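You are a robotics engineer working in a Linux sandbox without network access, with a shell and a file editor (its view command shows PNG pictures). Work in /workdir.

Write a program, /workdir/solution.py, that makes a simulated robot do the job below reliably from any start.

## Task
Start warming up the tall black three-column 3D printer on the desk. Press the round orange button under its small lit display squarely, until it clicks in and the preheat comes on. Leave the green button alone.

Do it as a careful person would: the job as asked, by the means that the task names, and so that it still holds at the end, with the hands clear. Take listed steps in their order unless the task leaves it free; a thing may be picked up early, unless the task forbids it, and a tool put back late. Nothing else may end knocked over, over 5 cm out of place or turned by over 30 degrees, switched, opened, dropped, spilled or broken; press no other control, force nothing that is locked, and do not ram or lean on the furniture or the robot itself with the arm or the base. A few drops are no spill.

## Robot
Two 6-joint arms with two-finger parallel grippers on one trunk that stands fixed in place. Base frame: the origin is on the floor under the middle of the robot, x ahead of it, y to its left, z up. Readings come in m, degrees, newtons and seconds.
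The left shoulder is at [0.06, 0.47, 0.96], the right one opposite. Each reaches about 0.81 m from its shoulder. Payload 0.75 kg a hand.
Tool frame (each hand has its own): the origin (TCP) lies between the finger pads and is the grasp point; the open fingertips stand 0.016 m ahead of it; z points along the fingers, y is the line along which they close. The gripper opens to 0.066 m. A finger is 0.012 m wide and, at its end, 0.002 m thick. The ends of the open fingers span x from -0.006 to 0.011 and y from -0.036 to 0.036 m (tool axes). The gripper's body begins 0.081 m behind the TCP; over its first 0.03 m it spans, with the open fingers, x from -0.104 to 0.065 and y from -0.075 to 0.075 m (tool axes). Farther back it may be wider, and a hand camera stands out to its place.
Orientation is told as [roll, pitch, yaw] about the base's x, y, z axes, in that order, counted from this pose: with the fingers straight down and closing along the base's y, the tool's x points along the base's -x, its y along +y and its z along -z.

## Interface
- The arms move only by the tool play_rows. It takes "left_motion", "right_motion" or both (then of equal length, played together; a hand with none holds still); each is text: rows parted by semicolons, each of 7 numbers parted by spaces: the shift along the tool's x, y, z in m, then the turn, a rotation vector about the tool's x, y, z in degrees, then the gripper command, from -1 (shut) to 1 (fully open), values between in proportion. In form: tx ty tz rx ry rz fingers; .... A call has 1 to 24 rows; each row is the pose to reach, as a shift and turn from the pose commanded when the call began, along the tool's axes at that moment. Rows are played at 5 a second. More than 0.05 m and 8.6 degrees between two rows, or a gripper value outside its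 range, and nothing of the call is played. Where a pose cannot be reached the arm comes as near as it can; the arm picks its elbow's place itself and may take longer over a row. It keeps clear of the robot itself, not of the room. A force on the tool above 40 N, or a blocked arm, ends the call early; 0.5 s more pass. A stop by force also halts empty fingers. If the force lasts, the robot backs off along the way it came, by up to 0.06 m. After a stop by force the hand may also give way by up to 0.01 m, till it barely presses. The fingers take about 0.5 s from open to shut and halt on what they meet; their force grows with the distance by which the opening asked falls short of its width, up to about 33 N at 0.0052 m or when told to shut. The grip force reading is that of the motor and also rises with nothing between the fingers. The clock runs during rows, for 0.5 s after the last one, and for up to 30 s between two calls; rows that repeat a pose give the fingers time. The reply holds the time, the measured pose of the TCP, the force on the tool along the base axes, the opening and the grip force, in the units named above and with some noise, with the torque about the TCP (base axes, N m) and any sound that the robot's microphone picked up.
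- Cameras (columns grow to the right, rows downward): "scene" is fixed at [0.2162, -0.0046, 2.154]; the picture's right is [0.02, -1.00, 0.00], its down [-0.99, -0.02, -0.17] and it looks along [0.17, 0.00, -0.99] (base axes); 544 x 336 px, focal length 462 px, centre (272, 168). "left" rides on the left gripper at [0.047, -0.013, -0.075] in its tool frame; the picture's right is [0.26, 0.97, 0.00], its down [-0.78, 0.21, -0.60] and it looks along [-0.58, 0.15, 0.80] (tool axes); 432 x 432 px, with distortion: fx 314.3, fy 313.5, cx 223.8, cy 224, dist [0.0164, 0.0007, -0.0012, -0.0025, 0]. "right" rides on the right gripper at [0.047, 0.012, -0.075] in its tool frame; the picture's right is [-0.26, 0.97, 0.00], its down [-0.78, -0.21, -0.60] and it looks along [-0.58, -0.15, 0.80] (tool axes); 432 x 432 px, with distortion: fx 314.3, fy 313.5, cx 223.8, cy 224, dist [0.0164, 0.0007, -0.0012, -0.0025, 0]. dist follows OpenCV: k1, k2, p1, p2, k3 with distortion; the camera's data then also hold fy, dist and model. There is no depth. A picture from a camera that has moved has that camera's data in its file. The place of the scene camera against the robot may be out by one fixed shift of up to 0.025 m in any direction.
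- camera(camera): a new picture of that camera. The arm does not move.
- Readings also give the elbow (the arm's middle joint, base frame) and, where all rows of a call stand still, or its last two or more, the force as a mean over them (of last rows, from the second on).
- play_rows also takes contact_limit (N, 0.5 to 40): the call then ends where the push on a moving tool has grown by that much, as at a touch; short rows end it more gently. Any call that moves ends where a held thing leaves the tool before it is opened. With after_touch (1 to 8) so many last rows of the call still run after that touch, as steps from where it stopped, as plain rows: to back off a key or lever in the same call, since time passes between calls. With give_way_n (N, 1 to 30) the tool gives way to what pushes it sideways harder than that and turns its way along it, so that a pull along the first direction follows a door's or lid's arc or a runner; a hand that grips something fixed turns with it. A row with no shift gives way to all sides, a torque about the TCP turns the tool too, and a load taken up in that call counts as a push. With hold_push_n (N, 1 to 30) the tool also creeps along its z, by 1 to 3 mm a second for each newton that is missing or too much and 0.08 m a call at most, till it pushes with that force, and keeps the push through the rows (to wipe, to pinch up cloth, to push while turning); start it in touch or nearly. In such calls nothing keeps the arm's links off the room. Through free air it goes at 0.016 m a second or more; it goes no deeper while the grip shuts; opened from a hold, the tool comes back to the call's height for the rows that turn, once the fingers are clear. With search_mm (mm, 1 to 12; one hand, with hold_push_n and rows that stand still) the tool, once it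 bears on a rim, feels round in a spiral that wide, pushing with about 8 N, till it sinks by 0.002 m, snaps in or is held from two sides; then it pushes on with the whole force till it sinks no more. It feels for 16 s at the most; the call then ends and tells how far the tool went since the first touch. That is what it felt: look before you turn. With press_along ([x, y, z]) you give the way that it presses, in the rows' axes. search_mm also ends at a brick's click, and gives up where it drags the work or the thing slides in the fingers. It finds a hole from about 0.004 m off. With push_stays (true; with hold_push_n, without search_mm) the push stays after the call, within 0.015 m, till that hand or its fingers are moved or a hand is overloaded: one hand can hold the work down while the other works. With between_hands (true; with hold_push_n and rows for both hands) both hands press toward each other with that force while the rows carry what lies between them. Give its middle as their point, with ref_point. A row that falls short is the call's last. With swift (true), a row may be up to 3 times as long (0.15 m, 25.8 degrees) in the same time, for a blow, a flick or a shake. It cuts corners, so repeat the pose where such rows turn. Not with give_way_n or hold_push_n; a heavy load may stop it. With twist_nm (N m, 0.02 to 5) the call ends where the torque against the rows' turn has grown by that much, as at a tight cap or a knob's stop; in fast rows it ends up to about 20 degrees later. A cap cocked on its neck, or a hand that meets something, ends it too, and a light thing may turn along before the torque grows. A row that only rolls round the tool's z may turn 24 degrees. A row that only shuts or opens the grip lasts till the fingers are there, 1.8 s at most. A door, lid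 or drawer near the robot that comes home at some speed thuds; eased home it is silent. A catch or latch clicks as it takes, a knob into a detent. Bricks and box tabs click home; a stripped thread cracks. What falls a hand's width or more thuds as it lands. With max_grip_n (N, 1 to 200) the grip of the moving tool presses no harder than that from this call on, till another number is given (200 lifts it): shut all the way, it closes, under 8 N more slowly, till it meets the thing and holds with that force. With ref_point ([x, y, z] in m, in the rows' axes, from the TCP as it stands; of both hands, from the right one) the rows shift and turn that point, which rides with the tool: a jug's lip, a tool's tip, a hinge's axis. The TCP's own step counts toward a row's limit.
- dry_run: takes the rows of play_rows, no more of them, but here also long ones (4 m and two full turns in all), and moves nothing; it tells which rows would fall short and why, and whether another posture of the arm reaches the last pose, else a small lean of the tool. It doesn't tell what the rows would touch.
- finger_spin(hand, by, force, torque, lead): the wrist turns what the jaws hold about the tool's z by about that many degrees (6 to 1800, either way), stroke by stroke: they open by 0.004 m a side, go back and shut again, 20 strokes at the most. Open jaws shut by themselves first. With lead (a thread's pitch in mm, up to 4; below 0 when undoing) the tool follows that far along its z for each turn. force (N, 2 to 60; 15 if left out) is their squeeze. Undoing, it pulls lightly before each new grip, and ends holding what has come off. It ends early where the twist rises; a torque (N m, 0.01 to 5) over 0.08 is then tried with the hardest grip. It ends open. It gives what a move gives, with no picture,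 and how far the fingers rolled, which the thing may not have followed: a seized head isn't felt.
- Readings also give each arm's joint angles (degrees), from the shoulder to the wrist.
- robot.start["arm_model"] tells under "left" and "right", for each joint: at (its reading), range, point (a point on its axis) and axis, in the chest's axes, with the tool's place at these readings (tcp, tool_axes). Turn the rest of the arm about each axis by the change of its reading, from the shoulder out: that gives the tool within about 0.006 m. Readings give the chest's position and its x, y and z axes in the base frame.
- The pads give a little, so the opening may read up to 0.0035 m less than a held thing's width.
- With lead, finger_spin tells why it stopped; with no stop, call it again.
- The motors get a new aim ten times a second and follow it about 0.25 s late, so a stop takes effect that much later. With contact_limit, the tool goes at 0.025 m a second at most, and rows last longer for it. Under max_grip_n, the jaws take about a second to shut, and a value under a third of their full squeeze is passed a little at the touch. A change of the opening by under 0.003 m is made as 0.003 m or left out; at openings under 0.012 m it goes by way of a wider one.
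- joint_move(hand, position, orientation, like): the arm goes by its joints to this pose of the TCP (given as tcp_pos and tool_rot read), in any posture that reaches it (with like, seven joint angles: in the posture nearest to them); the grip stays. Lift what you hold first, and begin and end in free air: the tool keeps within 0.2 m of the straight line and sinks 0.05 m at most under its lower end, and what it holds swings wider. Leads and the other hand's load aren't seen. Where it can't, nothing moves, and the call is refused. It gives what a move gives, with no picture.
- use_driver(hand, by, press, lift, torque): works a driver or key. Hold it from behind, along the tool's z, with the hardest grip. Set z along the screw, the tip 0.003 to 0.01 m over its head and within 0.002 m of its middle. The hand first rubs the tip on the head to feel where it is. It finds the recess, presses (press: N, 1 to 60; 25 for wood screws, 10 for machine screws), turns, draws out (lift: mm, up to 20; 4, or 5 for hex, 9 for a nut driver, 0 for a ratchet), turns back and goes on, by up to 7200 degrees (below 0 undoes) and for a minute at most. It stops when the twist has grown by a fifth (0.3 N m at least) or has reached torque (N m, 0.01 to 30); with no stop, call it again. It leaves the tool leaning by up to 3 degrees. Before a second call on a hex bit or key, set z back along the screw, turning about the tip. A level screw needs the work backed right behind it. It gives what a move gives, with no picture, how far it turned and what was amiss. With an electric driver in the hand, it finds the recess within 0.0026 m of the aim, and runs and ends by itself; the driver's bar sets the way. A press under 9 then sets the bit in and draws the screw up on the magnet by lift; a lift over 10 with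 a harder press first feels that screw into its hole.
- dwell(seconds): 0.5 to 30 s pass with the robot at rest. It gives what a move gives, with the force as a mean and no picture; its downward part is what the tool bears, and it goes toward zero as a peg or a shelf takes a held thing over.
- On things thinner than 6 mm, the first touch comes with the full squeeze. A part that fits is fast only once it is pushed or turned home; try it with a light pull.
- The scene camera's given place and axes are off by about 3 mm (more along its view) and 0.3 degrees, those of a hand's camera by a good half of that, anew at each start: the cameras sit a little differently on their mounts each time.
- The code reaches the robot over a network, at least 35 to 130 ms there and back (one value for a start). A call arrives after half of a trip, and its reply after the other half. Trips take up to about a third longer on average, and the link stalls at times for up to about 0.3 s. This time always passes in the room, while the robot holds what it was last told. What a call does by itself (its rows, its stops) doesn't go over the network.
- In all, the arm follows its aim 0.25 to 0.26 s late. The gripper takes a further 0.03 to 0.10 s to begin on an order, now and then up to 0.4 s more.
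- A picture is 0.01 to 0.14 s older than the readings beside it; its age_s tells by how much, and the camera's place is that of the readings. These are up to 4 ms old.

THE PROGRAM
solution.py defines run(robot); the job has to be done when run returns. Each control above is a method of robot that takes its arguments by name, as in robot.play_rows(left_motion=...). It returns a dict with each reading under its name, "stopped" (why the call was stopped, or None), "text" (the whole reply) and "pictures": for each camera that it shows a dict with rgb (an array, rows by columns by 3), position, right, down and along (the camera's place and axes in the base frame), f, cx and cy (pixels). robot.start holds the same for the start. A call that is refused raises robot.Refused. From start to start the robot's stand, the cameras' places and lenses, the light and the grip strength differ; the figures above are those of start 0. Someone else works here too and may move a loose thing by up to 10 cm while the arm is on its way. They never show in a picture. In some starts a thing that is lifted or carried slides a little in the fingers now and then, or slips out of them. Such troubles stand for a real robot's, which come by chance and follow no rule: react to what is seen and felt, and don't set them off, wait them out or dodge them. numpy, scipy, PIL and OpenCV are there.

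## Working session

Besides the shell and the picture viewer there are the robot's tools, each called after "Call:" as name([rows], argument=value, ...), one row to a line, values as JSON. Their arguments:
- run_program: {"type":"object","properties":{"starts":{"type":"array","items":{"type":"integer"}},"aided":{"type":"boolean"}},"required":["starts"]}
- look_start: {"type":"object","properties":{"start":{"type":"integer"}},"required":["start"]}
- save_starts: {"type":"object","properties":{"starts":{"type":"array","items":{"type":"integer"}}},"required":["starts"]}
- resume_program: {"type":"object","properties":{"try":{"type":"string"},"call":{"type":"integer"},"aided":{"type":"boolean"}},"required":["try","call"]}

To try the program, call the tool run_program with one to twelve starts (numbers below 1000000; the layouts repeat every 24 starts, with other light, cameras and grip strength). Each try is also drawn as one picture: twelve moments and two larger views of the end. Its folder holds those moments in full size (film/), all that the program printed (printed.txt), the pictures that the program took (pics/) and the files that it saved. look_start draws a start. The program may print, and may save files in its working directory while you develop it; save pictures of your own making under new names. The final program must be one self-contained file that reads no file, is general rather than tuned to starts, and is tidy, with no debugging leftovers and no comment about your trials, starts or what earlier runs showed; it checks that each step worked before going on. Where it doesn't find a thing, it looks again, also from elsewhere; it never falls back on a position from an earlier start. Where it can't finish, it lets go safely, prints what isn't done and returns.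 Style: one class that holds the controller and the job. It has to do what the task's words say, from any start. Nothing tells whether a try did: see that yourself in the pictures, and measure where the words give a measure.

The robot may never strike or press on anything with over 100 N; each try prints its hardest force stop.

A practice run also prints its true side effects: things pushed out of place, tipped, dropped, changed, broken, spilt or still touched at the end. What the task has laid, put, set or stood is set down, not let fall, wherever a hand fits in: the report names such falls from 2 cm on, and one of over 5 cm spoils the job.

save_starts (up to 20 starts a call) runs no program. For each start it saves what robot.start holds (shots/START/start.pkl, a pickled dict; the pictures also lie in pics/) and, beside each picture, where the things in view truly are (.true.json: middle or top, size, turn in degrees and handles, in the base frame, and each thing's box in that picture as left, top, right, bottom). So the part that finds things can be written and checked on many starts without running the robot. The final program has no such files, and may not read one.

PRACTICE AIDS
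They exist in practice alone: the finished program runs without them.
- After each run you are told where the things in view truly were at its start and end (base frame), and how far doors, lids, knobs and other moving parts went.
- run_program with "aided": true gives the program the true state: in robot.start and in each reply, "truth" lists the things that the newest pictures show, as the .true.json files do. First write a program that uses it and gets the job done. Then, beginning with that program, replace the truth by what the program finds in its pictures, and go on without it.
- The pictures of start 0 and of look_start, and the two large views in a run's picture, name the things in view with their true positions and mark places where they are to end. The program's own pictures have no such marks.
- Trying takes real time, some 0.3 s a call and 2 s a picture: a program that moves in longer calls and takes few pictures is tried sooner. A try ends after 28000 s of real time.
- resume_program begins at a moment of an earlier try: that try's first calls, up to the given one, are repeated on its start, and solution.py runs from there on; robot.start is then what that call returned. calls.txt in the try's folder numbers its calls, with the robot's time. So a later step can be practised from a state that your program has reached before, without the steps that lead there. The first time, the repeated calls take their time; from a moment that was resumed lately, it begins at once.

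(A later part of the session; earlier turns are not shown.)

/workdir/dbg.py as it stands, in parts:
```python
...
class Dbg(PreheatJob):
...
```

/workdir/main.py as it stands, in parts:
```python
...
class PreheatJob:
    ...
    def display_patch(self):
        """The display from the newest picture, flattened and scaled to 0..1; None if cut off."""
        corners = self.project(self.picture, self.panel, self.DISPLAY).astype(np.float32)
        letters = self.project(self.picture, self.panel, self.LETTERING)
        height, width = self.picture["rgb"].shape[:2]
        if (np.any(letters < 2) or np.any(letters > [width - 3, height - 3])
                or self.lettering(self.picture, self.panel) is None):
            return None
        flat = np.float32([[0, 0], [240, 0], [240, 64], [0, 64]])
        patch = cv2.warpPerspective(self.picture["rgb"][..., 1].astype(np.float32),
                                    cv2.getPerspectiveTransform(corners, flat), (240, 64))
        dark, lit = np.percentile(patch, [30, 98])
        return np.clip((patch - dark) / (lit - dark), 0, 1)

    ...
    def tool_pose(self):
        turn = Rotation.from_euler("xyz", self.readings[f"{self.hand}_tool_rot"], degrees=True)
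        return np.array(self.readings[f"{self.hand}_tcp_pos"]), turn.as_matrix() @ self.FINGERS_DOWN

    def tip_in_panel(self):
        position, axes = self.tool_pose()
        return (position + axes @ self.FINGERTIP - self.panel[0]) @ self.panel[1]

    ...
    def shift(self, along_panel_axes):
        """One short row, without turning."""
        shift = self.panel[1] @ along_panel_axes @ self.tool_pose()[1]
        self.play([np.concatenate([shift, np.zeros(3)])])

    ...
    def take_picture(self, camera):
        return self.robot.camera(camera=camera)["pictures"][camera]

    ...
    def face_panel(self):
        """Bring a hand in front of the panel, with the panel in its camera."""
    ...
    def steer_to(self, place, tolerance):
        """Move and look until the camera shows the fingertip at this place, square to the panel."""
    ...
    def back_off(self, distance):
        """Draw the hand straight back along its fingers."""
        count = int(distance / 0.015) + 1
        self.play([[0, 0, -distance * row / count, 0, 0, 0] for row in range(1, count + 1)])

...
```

Call:
run_program(starts=[1,2,3], aided=true)

```text
start 1: the program crashed; ended at 30 s after 28 calls; force stops 0; side effects: none; picture: runs/009_start1/film.png
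truly, at the start (base frame, m): delta printer preheat button middle [0.481, 0.048, 1.132], slid to -0.0 (shut 0.0, open 0.003); bed printer print head middle [0.572, -0.552, 0.957], slid to 0.0 (shut 0.0, open 0.22); bed printer gantry middle [0.604, -0.635, 0.965], slid to 0.0 (shut 0.0, open 0.1); bed printer left levelling wheel middle [0.432, -0.59, 0.774], turned to 120.0 degrees (shut 0.0, open 240.0); bed printer power switch middle [0.448, -0.495, 0.742], turned to -24.0 degrees (shut -24.0, open 24.0); delta printer middle [0.659, 0.16, 1.166], turned -180.0 degrees
truly, at the end (base frame, m): delta printer preheat button middle [0.481, 0.048, 1.132], slid to -0.0 (shut 0.0, open 0.003); delta printer print button middle [0.481, 0.012, 1.132], slid to -0.0 (shut 0.0, open 0.003); delta printer middle [0.659, 0.16, 1.166], turned -180.0 degrees; delta printer print head middle [0.626, 0.168, 1.236], slid to 0.0002 (shut 0.0, open 0.297); bed printer print head middle [0.572, -0.552, 0.957], slid to 0.0 (shut 0.0, open 0.22); bed printer gantry middle [0.604, -0.635, 0.965], slid to 0.0 (shut 0.0, open 0.1); bed printer left levelling wheel middle [0.432, -0.59, 0.774], turned to 120.0 degrees (shut 0.0, open 240.0); portable monitor middle [0.443, -0.224, 0.817], turned -119.0 degrees; bed printer power switch middle [0.448, -0.495, 0.742], turned to -24.0 degrees (shut -24.0, open 24.0)
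truly, parts that move: delta printer preheat button slides from 0 (shut) to 3 (open) mm: -0 at the start, -0 to 1.9 on the way, -0 at the end; bed printer print head slides from 0 (shut) to 220 (open) mm: 0 at the start, 0 to 0 on the way, 0 at the end; bed printer gantry slides from 0 (shut) to 100 (open) mm: 0 at the start, 0 to 0 on the way, 0 at the end; bed printer left levelling wheel turns from 0 (shut) to 240 (open) degrees: 120 at the start, 120 to 120 on the way, 120 at the end; bed printer power switch turns from -24 (shut) to 24 (open) degrees: -24 at the start, -24 to -24 on the way, -24 at the end; delta printer print button slides from 0 (shut) to 3 (open) mm: -0 at the start, -0 to -0 on the way, -0 at the end; delta printer print head slides from 0 (shut) to 297 (open) mm: 0.1 at the start, 0.1 to 0.2 on the way, 0.2 at the end
16.4 tip [-15.8  -0.4   0.3] F [-7.4, 16.2, -1.5] [-0.0, -0.0]   
   look True tip [-15.9  -0.6   0.3] panel [ 473.2   41.7 1135. ] [ 4.7 -0.4 -1.4] lean [-0.  -0.1 -0. ] 0.16
 t 17.9 tip [-8.4 -0.  -0.1] F [-8.7, 14.5, -1.5] [-0.0, -0.0]   
   look True tip [-8.7 -0.1 -0. ] panel [ 473.5   41.7 1134.9] [ 4.6 -0.3 -1.9] lean [-0.9 -0.2 -0. ] 0.15
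 t 19.0 tip [-6.4 -0.1  0. ] F [-9.0, 15.9, -2.4] [-0.0, -0.0]   
 t 19.8 tip [-5.  -0.3 -0. ] F [-8.6, 14.7, -2.0] [-0.0, -0.0]   
 t 20.7 tip [-2.7  0.6 -0. ] F [-9.1, 14.5, -1.2] [-0.0, -0.0]   
 t 21.6 tip [-0.8  0.7 -0.3] F [-8.6, 15.1, -1.3] [-0.0, -0.0]   
 t 22.4 tip [ 1.4 -0.2  0.6] F [-10.8, 16.2, -2.6] [0.4, -0.0]   
 t 23.2 tip [ 2.9 -0.4  0.5] F [-11.0, 17.0, -1.7] [1.9, -0.0]  click 
 t 24.8 tip [-35.4  -9.7 -16.8] F [7.4, -17.4, -2.3] [-0.0, -0.0]   
 t 26.3 tip [-76.8   0.1  17.6] F [7.0, -18.4, -1.5] [-0.0, -0.0]   
   look True tip [-75.7   0.7  16.5] panel [ 472.4   42.4 1136.2] [ 4.8 -0.4 -0.9] lean [1.1 0.1 0.5] 0.13
   display share 0.316 
 t 30.2 tip [-76.3   1.5  16.5] F [6.4, -14.8, -1.4] [-0.0, -0.0]   
   look True tip [-76.3   1.9  17.8] panel [ 472.6   42.2 1135.9] [ 4.8 -1.1 -0.8] lean [1.2 0.9 0.5] 0.11
Traceback (most recent call last):
  File "solution.py", line 469, in run
    Dbg(robot).run()
    ~~~~~~~~~~~~~~^^
  File "solution.py", line 435, in run
    self.start_preheat()
    ~~~~~~~~~~~~~~~~~~^^
  File "solution.py", line 421, in start_preheat
    is_on = self.preheat_is_on()
  File "solution.py", line 402, in preheat_is_on
    after = self.read_display()
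  File "solution.py", line 465, in read_display
    print('   display share %.3f'%self.temperature_share(p),'change %.3f'%self.display_change(self.patches[-1],p) if self.patches else '')
                                                                          ~~~~~~~~~~~~~~~~~~~^^^^^^^^^^^^^^^^^^^^
  File "solution.py", line 216, in display_change
    x, y = cv2.minMaxLoc(cv2.matchTemplate(before, inner, cv2.TM_SQDIFF))[2]
                         ~~~~~~~~~~~~~~~~~^^^^^^^^^^^^^^^^^^^^^^^^^^^^^^
cv2.error: OpenCV(4.12.0) /io/opencv/modules/imgproc/src/templmatch.cpp:1168: error: (-215:Assertion failed) (depth == CV_8U || depth == CV_32F) && type == _templ.type() && _img.dims() <= 2 in function 'matchTemplate'

start 2: the program crashed; ended at 29 s after 31 calls; force stops 0; side effects: none; picture: runs/009_start2/film.png
truly, at the start (base frame, m): delta printer preheat button middle [0.481, -0.002, 1.132], slid to -0.0 (shut 0.0, open 0.003); bed printer print head middle [0.572, -0.602, 0.957], slid to 0.0 (shut 0.0, open 0.22); bed printer gantry middle [0.604, -0.685, 0.965], slid to 0.0 (shut 0.0, open 0.1); portable monitor middle [0.443, -0.274, 0.817], turned -119.0 degrees; bed printer left levelling wheel middle [0.432, -0.64, 0.774], turned to 120.0 degrees (shut 0.0, open 240.0); bed printer power switch middle [0.448, -0.545, 0.742], turned to -24.0 degrees (shut -24.0, open 24.0)
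truly, at the end (base frame, m): delta printer preheat button middle [0.481, -0.002, 1.132], slid to -0.0 (shut 0.0, open 0.003); delta printer print button middle [0.481, -0.038, 1.132], slid to -0.0 (shut 0.0, open 0.003); delta printer middle [0.659, 0.11, 1.166], turned -180.0 degrees; delta printer print head middle [0.626, 0.118, 1.236], slid to 0.0002 (shut 0.0, open 0.297); bed printer print head middle [0.572, -0.602, 0.957], slid to 0.0 (shut 0.0, open 0.22); bed printer gantry middle [0.604, -0.685, 0.965], slid to 0.0 (shut 0.0, open 0.1); portable monitor middle [0.443, -0.274, 0.817], turned -119.0 degrees; delta printer power switch middle [0.49, 0.164, 0.755], turned to 24.0 degrees (shut -24.0, open 24.0); bed printer left levelling wheel middle [0.432, -0.64, 0.774], turned to 120.0 degrees (shut 0.0, open 240.0); bed printer power switch middle [0.448, -0.545, 0.742], turned to -24.0 degrees (shut -24.0, open 24.0)
truly, parts that move: delta printer preheat button slides from 0 (shut) to 3 (open) mm: -0 at the start, -0 to 3 on the way, -0 at the end; bed printer print head slides from 0 (shut) to 220 (open) mm: 0 at the start, 0 to 0 on the way, 0 at the end; bed printer gantry slides from 0 (shut) to 100 (open) mm: 0 at the start, 0 to 0 on the way, 0 at the end; bed printer left levelling wheel turns from 0 (shut) to 240 (open) degrees: 120 at the start, 120 to 120 on the way, 120 at the end; bed printer power switch turns from -24 (shut) to 24 (open) degrees: -24 at the start, -24 to -24 on the way, -24 at the end; delta printer print button slides from 0 (shut) to 3 (open) mm: -0 at the start, -0 to -0 on the way, -0 at the end; delta printer print head slides from 0 (shut) to 297 (open) mm: 0.1 at the start, 0.1 to 0.2 on the way, 0.2 at the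 end; delta printer power switch turns from -24 (shut) to 24 (open) degrees: 24 at the start, 24 to 24 on the way, 24 at the end
-0.  -0.5  0.2] 0.13
 t 17.2 tip [-16.7   2.2   0.1] F [-8.6, 21.7, -3.2] [-0.0, -0.0]   
   look True tip [-16.9   1.4   1.3] panel [ 454.8  -35.2 1152.2] [ 0.3 -5.  -5.5] lean [-0.2 -0.7  0. ] 0.14
 t 18.6 tip [-8.2 -0.4 -1.5] F [-9.0, 22.8, -4.6] [-0.0, -0.0]   
   look True tip [-8.4 -1.4 -0.5] panel [ 455.3  -34.2 1151.2] [ 0.4 -5.  -5.7] lean [-0.   0.3 -0.1] 0.19
 t 19.5 tip [-7.2 -2.  -1. ] F [-10.0, 22.1, -2.9] [-0.0, -0.0]   
 t 20.3 tip [-4.4 -0.5 -0.9] F [-7.8, 17.6, -2.6] [-0.0, -0.0]   
 t 21.0 tip [-2.2 -0.1  0.3] F [-10.3, 22.7, -4.5] [0.1, -0.0]   
 t 21.8 tip [-1.7  0.1  0.3] F [-10.6, 22.3, -3.7] [0.7, -0.0]   
 t 22.6 tip [ 0.8 -0.2  0.4] F [-13.0, 26.7, -4.4] [3.0, -0.0]  click 
   CONTACT tip [-0.2 -1.2  1.2] 0.55
 t 24.2 tip [-39.3  -6.3 -21.8] F [8.1, -24.4, -1.4] [-0.0, -0.0]   
 t 25.6 tip [-75.3  -0.8  19.1] F [6.8, -21.5, 0.1] [-0.0, -0.0]   
   look True tip [-75.4   4.4  11.3] panel [ 454.3  -38.7 1159.5] [-0.3 -5.4 -5.1] lean [ 0.5 -0.2 -0.5] 0.16
   display share 0.324 
 t 29.3 tip [-75.9   4.9  11.7] F [6.2, -19.4, 0.0] [-0.0, -0.0]   
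   look True tip [-75.6   4.9  11.9] panel [ 454.   -38.6 1159.6] [-0.3 -5.6 -5.1] lean [ 0.4 -0.  -0.6] 0.14
Traceback (most recent call last):
  File "solution.py", line 469, in run
    Dbg(robot).run()
    ~~~~~~~~~~~~~~^^
  File "solution.py", line 435, in run
    self.start_preheat()
    ~~~~~~~~~~~~~~~~~~^^
  File "solution.py", line 421, in start_preheat
    is_on = self.preheat_is_on()
  File "solution.py", line 402, in preheat_is_on
    after = self.read_display()
  File "solution.py", line 465, in read_display
    print('   display share %.3f'%self.temperature_share(p),'change %.3f'%self.display_change(self.patches[-1],p) if self.patches else '')
                                                                          ~~~~~~~~~~~~~~~~~~~^^^^^^^^^^^^^^^^^^^^
  File "solution.py", line 216, in display_change
    x, y = cv2.minMaxLoc(cv2.matchTemplate(before, inner, cv2.TM_SQDIFF))[2]
                         ~~~~~~~~~~~~~~~~~^^^^^^^^^^^^^^^^^^^^^^^^^^^^^^
cv2.error: OpenCV(4.12.0) /io/opencv/modules/imgproc/src/templmatch.cpp:1168: error: (-215:Assertion failed) (depth == CV_8U || depth == CV_32F) && type == _templ.type() && _img.dims() <= 2 in function 'matchTemplate'

start 3: the program crashed; ended at 27 s after 27 calls; force stops 0; side effects: none; picture: runs/009_start3/film.png
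truly, at the start (base frame, m): delta printer preheat button middle [0.531, -0.002, 1.132], slid to -0.0 (shut 0.0, open 0.003); bed printer print head middle [0.622, -0.602, 0.957], slid to 0.0 (shut 0.0, open 0.22); portable monitor middle [0.493, -0.274, 0.817], turned -119.0 degrees
truly, at the end (base frame, m): delta printer preheat button middle [0.531, -0.002, 1.132], slid to -0.0 (shut 0.0, open 0.003); delta printer print button middle [0.531, -0.038, 1.132], slid to -0.0 (shut 0.0, open 0.003); delta printer middle [0.709, 0.11, 1.166], turned -180.0 degrees; delta printer print head middle [0.676, 0.118, 1.236], slid to 0.0002 (shut 0.0, open 0.297); bed printer print head middle [0.622, -0.602, 0.957], slid to 0.0 (shut 0.0, open 0.22); portable monitor middle [0.493, -0.274, 0.817], turned -119.0 degrees; delta printer power switch middle [0.54, 0.164, 0.755], turned to 24.0 degrees (shut -24.0, open 24.0)
truly, parts that move: delta printer preheat button slides from 0 (shut) to 3 (open) mm: -0 at the start, -0 to 1.8 on the way, -0 at the end; bed printer print head slides from 0 (shut) to 220 (open) mm: 0 at the start, 0 to 0 on the way, 0 at the end; delta printer print button slides from 0 (shut) to 3 (open) mm: -0 at the start, -0 to -0 on the way, -0 at the end; delta printer print head slides from 0 (shut) to 297 (open) mm: 0.1 at the start, 0.1 to 0.2 on the way, 0.2 at the end; delta printer power switch turns from -24 (shut) to 24 (open) degrees: 24 at the start, 24 to 24 on the way, 24 at the end
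.3 -0.5 -0.3] 0.17
 t 15.1 tip [-15.8  -0.5   0.7] F [-12.4, 21.5, -4.2] [-0.0, -0.0]   
   look True tip [-15.8  -0.8   0.6] panel [ 525.4   -9.  1127.9] [-1.2 -0.  -1.6] lean [ 0.1 -0.2 -0.2] 0.18
 t 16.4 tip [-7.2  0.6 -0.4] F [-12.3, 22.3, -3.6] [-0.0, -0.0]   
   look True tip [-7.7  0.3 -0.6] panel [ 525.8   -8.7 1128. ] [-1.3  0.3 -2.2] lean [-0.5 -0.5 -0.2] 0.16
 t 17.3 tip [-7.  -0.5  0.4] F [-13.2, 22.8, -2.8] [-0.0, -0.0]   
 t 18.1 tip [-4.2 -0.9 -0. ] F [-13.5, 22.8, -4.3] [-0.0, -0.0]   
 t 18.8 tip [-2.5  0.2 -0. ] F [-11.1, 19.2, -3.0] [-0.0, -0.0]   
 t 19.6 tip [-1.  -0.1  0.2] F [-15.3, 23.5, -3.9] [0.9, -0.0]   
 t 20.3 tip [-0.  -0.   0.2] F [-15.4, 22.9, -3.4] [1.8, -0.0]  click 
   CONTACT tip [-1.5 -0.3  0.2] 0.29
 t 21.8 tip [-38.6  -4.7 -22.4] F [12.2, -24.8, 0.5] [-0.0, -0.0]   
 t 23.2 tip [-76.3  -1.   17.6] F [9.6, -21.4, 0.5] [-0.0, -0.0]   
   look True tip [-74.5   2.3  17.5] panel [ 524.   -10.7 1128.1] [-1.   0.3 -1.3] lean [ 1.  -0.5  0.5] 0.12
   display share 0.317 
 t 26.9 tip [-75.    2.7  17.9] F [7.2, -17.9, -1.0] [-0.0, -0.0]   
   look True tip [-75.1   3.4  18.8] panel [ 524.4  -10.8 1128.1] [-0.9 -0.3 -0.8] lean [1.4 0.1 0.6] 0.13
Traceback (most recent call last):
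  File "solution.py", line 469, in run
    Dbg(robot).run()
    ~~~~~~~~~~~~~~^^
  File "solution.py", line 435, in run
    self.start_preheat()
    ~~~~~~~~~~~~~~~~~~^^
  File "solution.py", line 421, in start_preheat
    is_on = self.preheat_is_on()
  File "solution.py", line 402, in preheat_is_on
    after = self.read_display()
  File "solution.py", line 465, in read_display
    print('   display share %.3f'%self.temperature_share(p),'change %.3f'%self.display_change(self.patches[-1],p) if self.patches else '')
                                                                          ~~~~~~~~~~~~~~~~~~~^^^^^^^^^^^^^^^^^^^^
  File "solution.py", line 216, in display_change
    x, y = cv2.minMaxLoc(cv2.matchTemplate(before, inner, cv2.TM_SQDIFF))[2]
                         ~~~~~~~~~~~~~~~~~^^^^^^^^^^^^^^^^^^^^^^^^^^^^^^
cv2.error: OpenCV(4.12.0) /io/opencv/modules/imgproc/src/templmatch.cpp:1168: error: (-215:Assertion failed) (depth == CV_8U || depth == CV_32F) && type == _templ.type() && _img.dims() <= 2 in function 'matchTemplate'
```

```bash
cd /workdir; cat > contact.py <<'E'
import sys,glob,cv2,numpy as np,re
rows=[]
for d in sys.argv[1:]:
    fs=[f for f in sorted(glob.glob(d+'/pics/*.png')) if 'scene' not in f and '/000_' not in f]
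    import json
    xs=[json.load(open(f[:-4]+'.json'))['position'][0] for f in fs]
    k=int(np.argmax(xs))
    rows.append(np.hstack([cv2.resize(cv2.imread(f)[0:230,140:410],None,fx=1.5,fy=1.5,interpolation=cv2.INTER_CUBIC) for f in (fs[k-2],fs[k-1],fs[k],fs[-1])]))
cv2.imwrite('pics/s.png',np.vstack(rows))
E
python3 contact.py runs/009_start*; head -24 runs/009_start2/printed.txt
```

```text
 t 4.5 tip [-158.6    0.3   54.7] F [-1.8, 20.7, -4.6] [-0.0, -0.0]   
 t 7.9 tip [-161.    -3.4   54.6] F [0.3, 3.2, -1.1] [-0.0, -0.0]   
   look True tip [-146.8   21.2   26.9] panel [ 459.3  -38.5 1171.1] [-1.3 -4.9 -3.9] lean [-3.6  4.6 -1.6] 0.11
 t 9.4 tip [-104.7    4.9   16.5] F [-5.8, 21.1, -3.6] [-0.0, -0.0]   
   look True tip [-101.4    4.5   23.4] panel [ 456.6  -38.3 1163.7] [-0.6 -4.9 -4.2] lean [-0.3  0.2  0.5] 0.13
 t 10.6 tip [-98.5  -1.2  13.4] F [-3.3, 12.7, -0.7] [-0.0, -0.0]   
   look True tip [-97.1  -0.6  14.6] panel [ 455.2  -38.9 1162.9] [-0.6 -5.1 -4.2] lean [0.2 0.3 0.4] 0.14
 t 11.8 tip [-69.2   1.4   6.8] F [-5.9, 18.3, -3.6] [-0.0, -0.0]   
   look True tip [-68.6  -0.4  11. ] panel [ 455.2  -37.5 1159. ] [-0.3 -5.5 -4.6] lean [-0.4  0.2  0.4] 0.17
 t 13.2 tip [-43.7  -1.3   3.5] F [-7.6, 21.7, -3.4] [-0.0, -0.0]   
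   look True tip [-43.1  -3.2   6.7] panel [ 455.1  -35.8 1156.1] [ 0.  -5.9 -4.8] lean [-0.4  0.6  0.3] 0.15
 t 14.7 tip [-28.8  -1.4   4. ] F [-8.5, 21.4, -3.3] [-0.0, -0.0]   
   look True tip [-28.7  -2.    5.6] panel [ 455.1  -35.5 1154.2] [ 0.1 -5.5 -5.3] lean [-0.4 -0.4 -0.1] 0.19
 t 15.9 tip [-27.7  -1.8   1.4] F [1.5, -7.6, 5.4] [-0.0, -0.0]   
   look True tip [-27.   -1.4   2. ] panel [ 454.4  -35.8 1153.6] [ 0.2 -5.5 -5.2] lean [-0.  -0.5  0.2] 0.13
 t 17.2 tip [-16.7   2.2   0.1] F [-8.6, 21.7, -3.2] [-0.0, -0.0]   
   look True tip [-16.9   1.4   1.3] panel [ 454.8  -35.2 1152.2] [ 0.3 -5.  -5.5] lean [-0.2 -0.7  0. ] 0.14
 t 18.6 tip [-8.2 -0.4 -1.5] F [-9.0, 22.8, -4.6] [-0.0, -0.0]   
   look True tip [-8.4 -1.4 -0.5] panel [ 455.3  -34.2 1151.2] [ 0.4 -5.  -5.7] lean [-0.   0.3 -0.1] 0.19
 t 19.5 tip [-7.2 -2.  -1. ] F [-10.0, 22.1, -2.9] [-0.0, -0.0]   
 t 20.3 tip [-4.4 -0.5 -0.9] F [-7.8, 17.6, -2.6] [-0.0, -0.0]   
 t 21.0 tip [-2.2 -0.1  0.3] F [-10.3, 22.7, -4.5] [0.1, -0.0]   
 t 21.8 tip [-1.7  0.1  0.3] F [-10.6, 22.3, -3.7] [0.7, -0.0]   
 t 22.6 tip [ 0.8 -0.2  0.4] F [-13.0, 26.7, -4.4] [3.0, -0.0]  click 
```

View /workdir/pics/s.png

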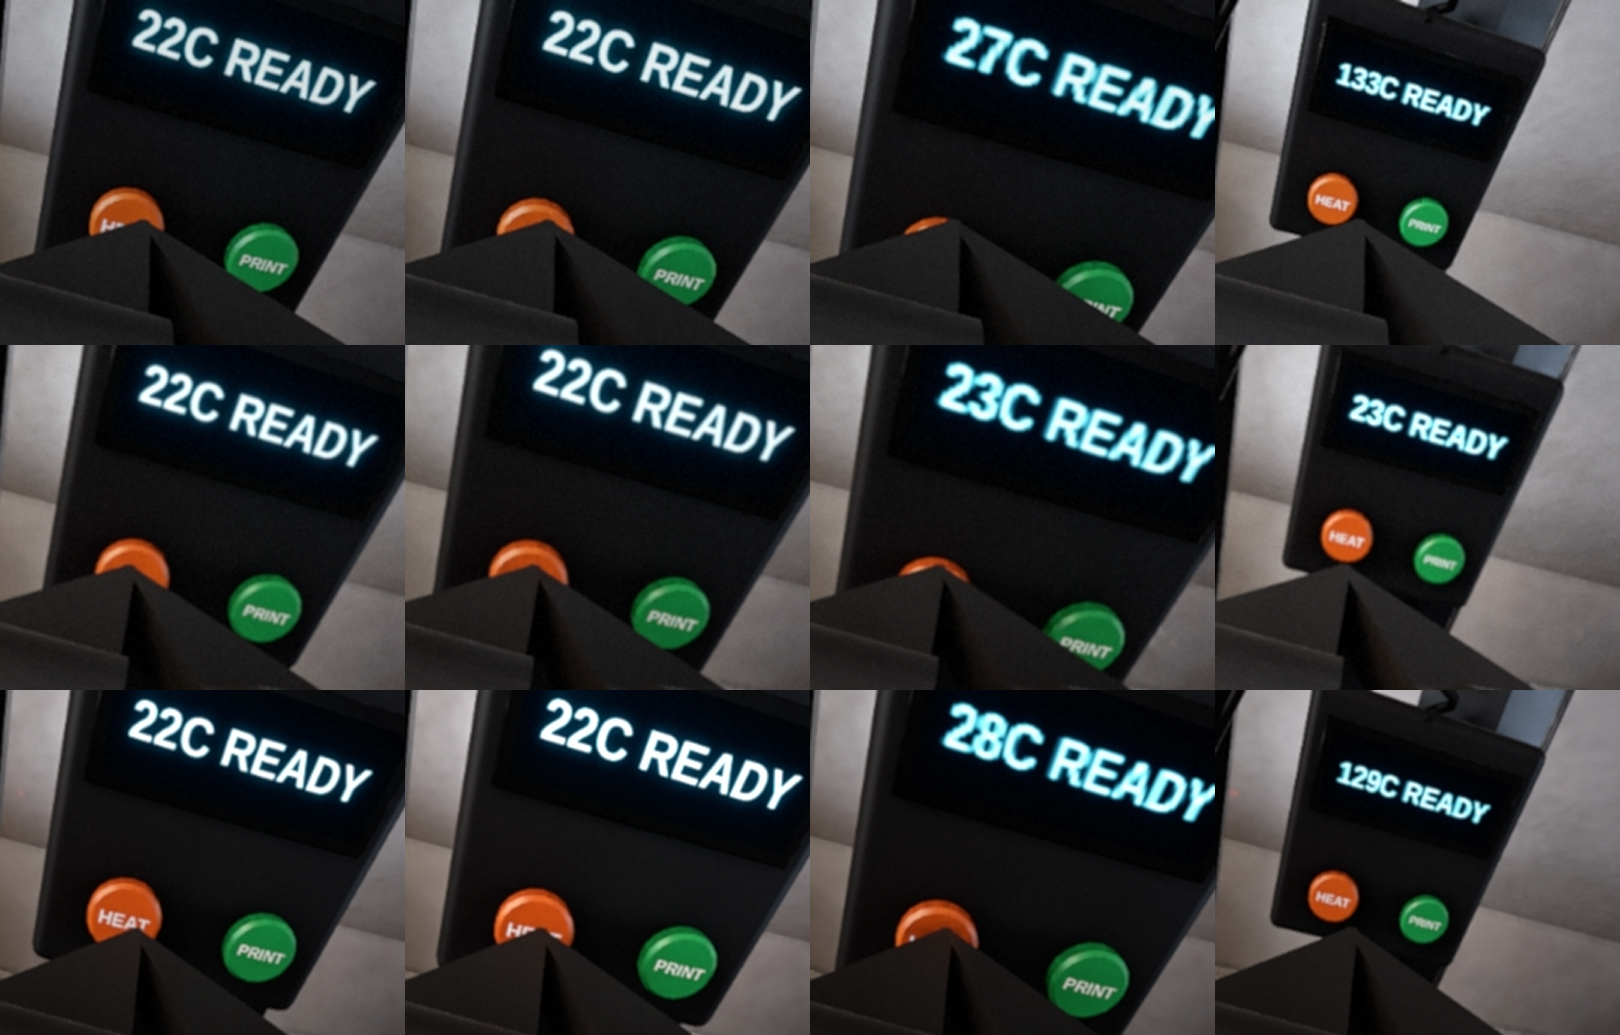

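```bash
cd /workdir; tail -16 runs/009_start2/calls.txt; cat > solution.py <<'E'
import numpy as np
def run(robot):
    def show(tag,r):
        print(tag,r['time_s'],r['left_tcp_pos'],r['left_wrist_force'],[t['now'] for t in r.get('truth',[]) if 'button' in str(t)],r['stopped'],r.get('heard'))
    def mv(tag,up,left,fw,n=1):
        show(tag,robot.play_rows(left_motion='; '.join(f'{up*k/n} {-left*k/n} {fw*k/n} 0 0 0 -1' for k in range(1,n+1))))
    show('start',robot.start)
    robot.camera(camera='left')
    for k in range(8):
        mv('fw',0,0,.0005); robot.camera(camera='left')
    mv('back',.015,0,-.045,4)
    robot.camera(camera='left')
    robot.dwell(seconds=3);robot.camera(camera='left')
E
```

```text
16 15.9 s camera
17 17.2 s play_rows
18 17.3 s camera
19 18.6 s play_rows
20 18.6 s camera
21 19.5 s play_rows
22 20.3 s play_rows
23 21.0 s play_rows
24 21.8 s play_rows
25 22.6 s play_rows
26 22.6 s camera
27 24.2 s play_rows
28 25.6 s play_rows
29 25.6 s camera
30 29.3 s dwell
31 29.3 s camera
```

Call:
resume_program(try="runs/009_start2", call=24, aided=true)

```text
start 2: the program ran to its end; ended at 34 s after 21 calls; force stops 0; side effects: none; picture: runs/010_start2/film.png
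truly, at the start (base frame, m): delta printer preheat button middle [0.481, -0.002, 1.132], slid to -0.0 (shut 0.0, open 0.003); bed printer print head middle [0.572, -0.602, 0.957], slid to 0.0 (shut 0.0, open 0.22); bed printer gantry middle [0.604, -0.685, 0.965], slid to 0.0 (shut 0.0, open 0.1); portable monitor middle [0.443, -0.274, 0.817], turned -119.0 degrees; bed printer left levelling wheel middle [0.432, -0.64, 0.774], turned to 120.0 degrees (shut 0.0, open 240.0); bed printer power switch middle [0.448, -0.545, 0.742], turned to -24.0 degrees (shut -24.0, open 24.0)
truly, at the end (base frame, m): delta printer preheat button middle [0.481, -0.002, 1.132], slid to -0.0 (shut 0.0, open 0.003); delta printer print button middle [0.481, -0.038, 1.132], slid to -0.0 (shut 0.0, open 0.003); delta printer middle [0.659, 0.11, 1.166], turned -180.0 degrees; delta printer print head middle [0.626, 0.118, 1.236], slid to 0.0004 (shut 0.0, open 0.297); bed printer print head middle [0.572, -0.602, 0.957], slid to 0.0 (shut 0.0, open 0.22); delta printer power switch middle [0.49, 0.164, 0.755], turned to 24.0 degrees (shut -24.0, open 24.0); portable monitor middle [0.443, -0.274, 0.817], turned -119.0 degrees; bed printer gantry middle [0.604, -0.685, 0.965], slid to 0.0 (shut 0.0, open 0.1); bed printer left levelling wheel middle [0.432, -0.64, 0.774], turned to 120.0 degrees (shut 0.0, open 240.0); bed printer power switch middle [0.448, -0.545, 0.742], turned to -24.0 degrees (shut -24.0, open 24.0)
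truly, parts that move: delta printer preheat button slides from 0 (shut) to 3 (open) mm: -0 at the start, -0 to 3 on the way, -0 at the end; bed printer print head slides from 0 (shut) to 220 (open) mm: 0 at the start, 0 to 0 on the way, 0 at the end; bed printer gantry slides from 0 (shut) to 100 (open) mm: 0 at the start, 0 to 0 on the way, 0 at the end; bed printer left levelling wheel turns from 0 (shut) to 240 (open) degrees: 120 at the start, 120 to 120 on the way, 120 at the end; bed printer power switch turns from -24 (shut) to 24 (open) degrees: -24 at the start, -24 to -24 on the way, -24 at the end; delta printer print button slides from 0 (shut) to 3 (open) mm: -0 at the start, -0 to -0 on the way, -0 at the end; delta printer print head slides from 0 (shut) to 297 (open) mm: 0.1 at the start, 0.1 to 0.4 on the way, 0.4 at the end; delta printer power switch turns from -24 (shut) to 24 (open) degrees: 24 at the start, 24 to 24 on the way, 24 at the end
start 21.8 [0.4378, -0.0326, 1.149] [-10.9, 22.7, -3.3] [0.0007, -0.0] None None
fw 22.6 [0.4391, -0.0333, 1.1493] [-11.7, 23.4, -5.0] [0.002, -0.0] None click
fw 23.5 [0.4395, -0.0333, 1.1493] [-10.8, 23.4, -4.8] [0.0024, -0.0] None None
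fw 24.3 [0.4396, -0.0333, 1.1493] [-10.9, 22.9, -5.1] [0.0025, -0.0] None None
fw 25.1 [0.4399, -0.033, 1.1493] [-12.4, 22.2, -4.2] [0.0027, -0.0] None None
fw 26.0 [0.4402, -0.0331, 1.1493] [-12.5, 21.2, -4.6] [0.003, -0.0] None None
fw 26.8 [0.4404, -0.0332, 1.1493] [-15.7, 29.2, -5.8] [0.003, -0.0] None None
fw 27.7 [0.4406, -0.0334, 1.1492] [-15.9, 27.8, -5.2] [0.003, -0.0] None None
fw 28.5 [0.4406, -0.0335, 1.1492] [-15.5, 26.8, -5.0] [0.003, -0.0] None None
back 30.0 [0.4038, -0.0365, 1.1403] [8.4, -25.0, 0.6] [-0.0, -0.0] None None
```

```bash
cd /workdir; cat > disp.py <<'E'
import sys,glob,cv2,numpy as np
l=[]
for d in sys.argv[1:]:
  for f in sorted(glob.glob(d+'/pics/*.png')):
    if 'scene' in f or '/000_' in f: continue
    im=cv2.imread(f)[0:130,170:432].copy();cv2.putText(im,d.split('/')[-1][:3]+' '+f.split('/')[-1][:3],(2,125),0,.45,(0,255,255),1);l.append(im)
n=6
while len(l)%n:l.append(np.zeros_like(l[0]))
cv2.imwrite('pics/s.png',np.vstack([np.hstack(l[k:k+n]) for k in range(0,len(l),n)]))
E
python3 disp.py runs/010_start2
```

```text
(no output)
```

View /workdir/pics/s.png

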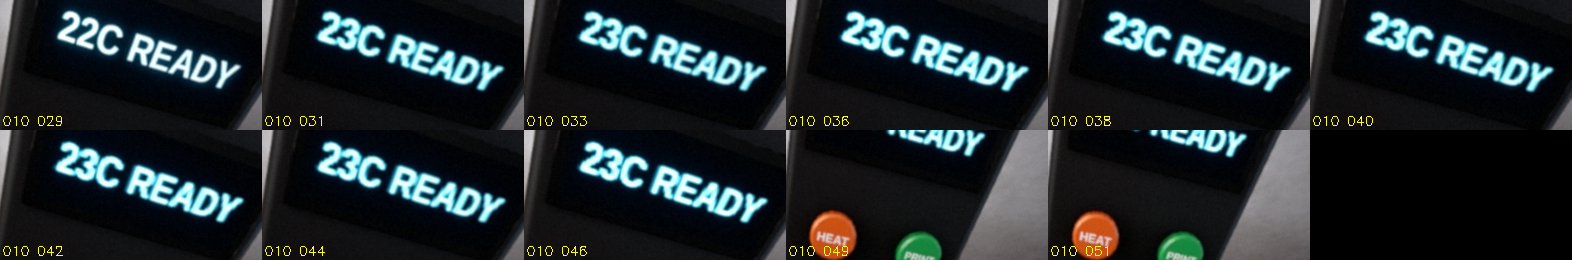

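```bash
cd /workdir; cat > solution.py <<'E'
import numpy as np
def run(robot):
    def show(tag,r):
        print(tag,r['time_s'],r['left_tcp_pos'],r['left_wrist_force'],[t['now'] for t in r.get('truth',[]) if 'button' in str(t)],r['stopped'],r.get('heard'))
    def mv(tag,up,left,fw,n=1):
        show(tag,robot.play_rows(left_motion='; '.join(f'{up*k/n} {-left*k/n} {fw*k/n} 0 0 0 -1' for k in range(1,n+1))))
    show('start',robot.start)
    robot.camera(camera='left')
    mv('fw',0,0,.008); robot.camera(camera='left')
    robot.dwell(seconds=1);robot.camera(camera='left')
    mv('back',.022,0,-.045,4)
    robot.camera(camera='left')
    robot.dwell(seconds=3);robot.camera(camera='left')
E
```

```text
(no output)
```

Call:
resume_program(try="runs/009_start2", call=22, aided=true)

```text
start 2: the program ran to its end; ended at 28 s after 9 calls; force stops 0; side effects: none; picture: runs/011_start2/film.png
truly, at the start (base frame, m): delta printer preheat button middle [0.481, -0.002, 1.132], slid to -0.0 (shut 0.0, open 0.003); bed printer print head middle [0.572, -0.602, 0.957], slid to 0.0 (shut 0.0, open 0.22); bed printer gantry middle [0.604, -0.685, 0.965], slid to 0.0 (shut 0.0, open 0.1); portable monitor middle [0.443, -0.274, 0.817], turned -119.0 degrees; bed printer left levelling wheel middle [0.432, -0.64, 0.774], turned to 120.0 degrees (shut 0.0, open 240.0); bed printer power switch middle [0.448, -0.545, 0.742], turned to -24.0 degrees (shut -24.0, open 24.0)
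truly, at the end (base frame, m): delta printer preheat button middle [0.481, -0.002, 1.132], slid to -0.0 (shut 0.0, open 0.003); delta printer print button middle [0.481, -0.038, 1.132], slid to -0.0 (shut 0.0, open 0.003); delta printer middle [0.659, 0.11, 1.166], turned -180.0 degrees; delta printer print head middle [0.626, 0.118, 1.236], slid to 0.0002 (shut 0.0, open 0.297); bed printer print head middle [0.572, -0.602, 0.957], slid to 0.0 (shut 0.0, open 0.22); portable monitor middle [0.443, -0.274, 0.817], turned -119.0 degrees; delta printer power switch middle [0.49, 0.164, 0.755], turned to 24.0 degrees (shut -24.0, open 24.0); bed printer gantry middle [0.604, -0.685, 0.965], slid to 0.0 (shut 0.0, open 0.1); bed printer left levelling wheel middle [0.432, -0.64, 0.774], turned to 120.0 degrees (shut 0.0, open 240.0); bed printer power switch middle [0.448, -0.545, 0.742], turned to -24.0 degrees (shut -24.0, open 24.0)
truly, parts that move: delta printer preheat button slides from 0 (shut) to 3 (open) mm: -0 at the start, -0 to 3 on the way, -0 at the end; bed printer print head slides from 0 (shut) to 220 (open) mm: 0 at the start, 0 to 0 on the way, 0 at the end; bed printer gantry slides from 0 (shut) to 100 (open) mm: 0 at the start, 0 to 0 on the way, 0 at the end; bed printer left levelling wheel turns from 0 (shut) to 240 (open) degrees: 120 at the start, 120 to 120 on the way, 120 at the end; bed printer power switch turns from -24 (shut) to 24 (open) degrees: -24 at the start, -24 to -24 on the way, -24 at the end; delta printer print button slides from 0 (shut) to 3 (open) mm: -0 at the start, -0 to -0 on the way, -0 at the end; delta printer print head slides from 0 (shut) to 297 (open) mm: 0.1 at the start, 0.1 to 0.2 on the way, 0.2 at the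 end; delta printer power switch turns from -24 (shut) to 24 (open) degrees: 24 at the start, 24 to 24 on the way, 24 at the end
start 20.3 [0.4351, -0.0326, 1.1476] [-8.2, 17.7, -1.7] [-0.0, -0.0] None None
fw 21.1 [0.4404, -0.0334, 1.1483] [-16.8, 28.5, -6.2] [0.003, -0.0] None click
back 24.2 [0.4022, -0.0369, 1.1486] [8.2, -25.0, 0.0] [-0.0, -0.0] None None
```

```bash
cd /workdir; python3 disp.py runs/011_start2
```

```text
(no output)
```

View /workdir/pics/s.png

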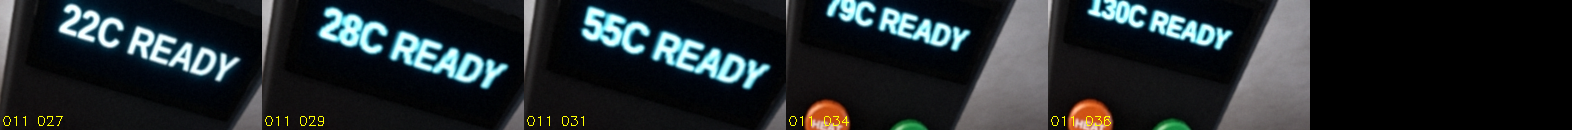

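```bash
cd /workdir; python3 - <<'E'
s=open('main.py').read()
s=s.replace("return np.clip((patch - dark) / (lit - dark), 0, 1)","return np.clip((patch - dark) / (lit - dark), 0, 1).astype(np.float32)")
open('main.py','w').write(s)
E
cat main.py dbg.py > solution.py; cat >> solution.py <<'E'
def run(robot):
    J=Dbg(robot);J.face_panel()
    g=.028
    for gap in (.1,.07,.045): J.steer_to(np.array([-gap,-0.01,.15*gap+.003]),.0012+.1*gap)
    pos,ax=J.tool_pose();c=(J.picture['position']-pos)@ax;a=J.FINGERTIP+[.005,0,0]
    k=g/(a-c)[2];place=np.array([0,-.018,0])-J.FACING@(a+(a-c)*k-J.FINGERTIP)
    J.grip['left']=2*.036/(1+k)/.066-1
    J.steer_to(place,.002)
    log=[(J.readings,J.picture,J.panel)]
    J.grip['left']=-1
    J.steer_to(np.array([-.016,0,0]),.003);log.append((J.readings,J.picture,J.panel))
    J.steer_to(np.array([-.008,0,0]),.002);log.append((J.readings,J.picture,J.panel))
    c=[]
    for i in range(9):
        J.shift([.002,0,0]);now=[t['now'] for t in J.readings['truth'] if 'preheat' in t['name']][0]
        if now>.0002:
            c.append(J.tip_in_panel()[0]-now);print('CONTACT DEPTH',c);log.append((J.readings,J.take_picture('left'),J.panel));break
    pickle.dump((log,c),open('log.pkl','wb'))
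    J.back_off(.03)
E
```

```text
(no output)
```

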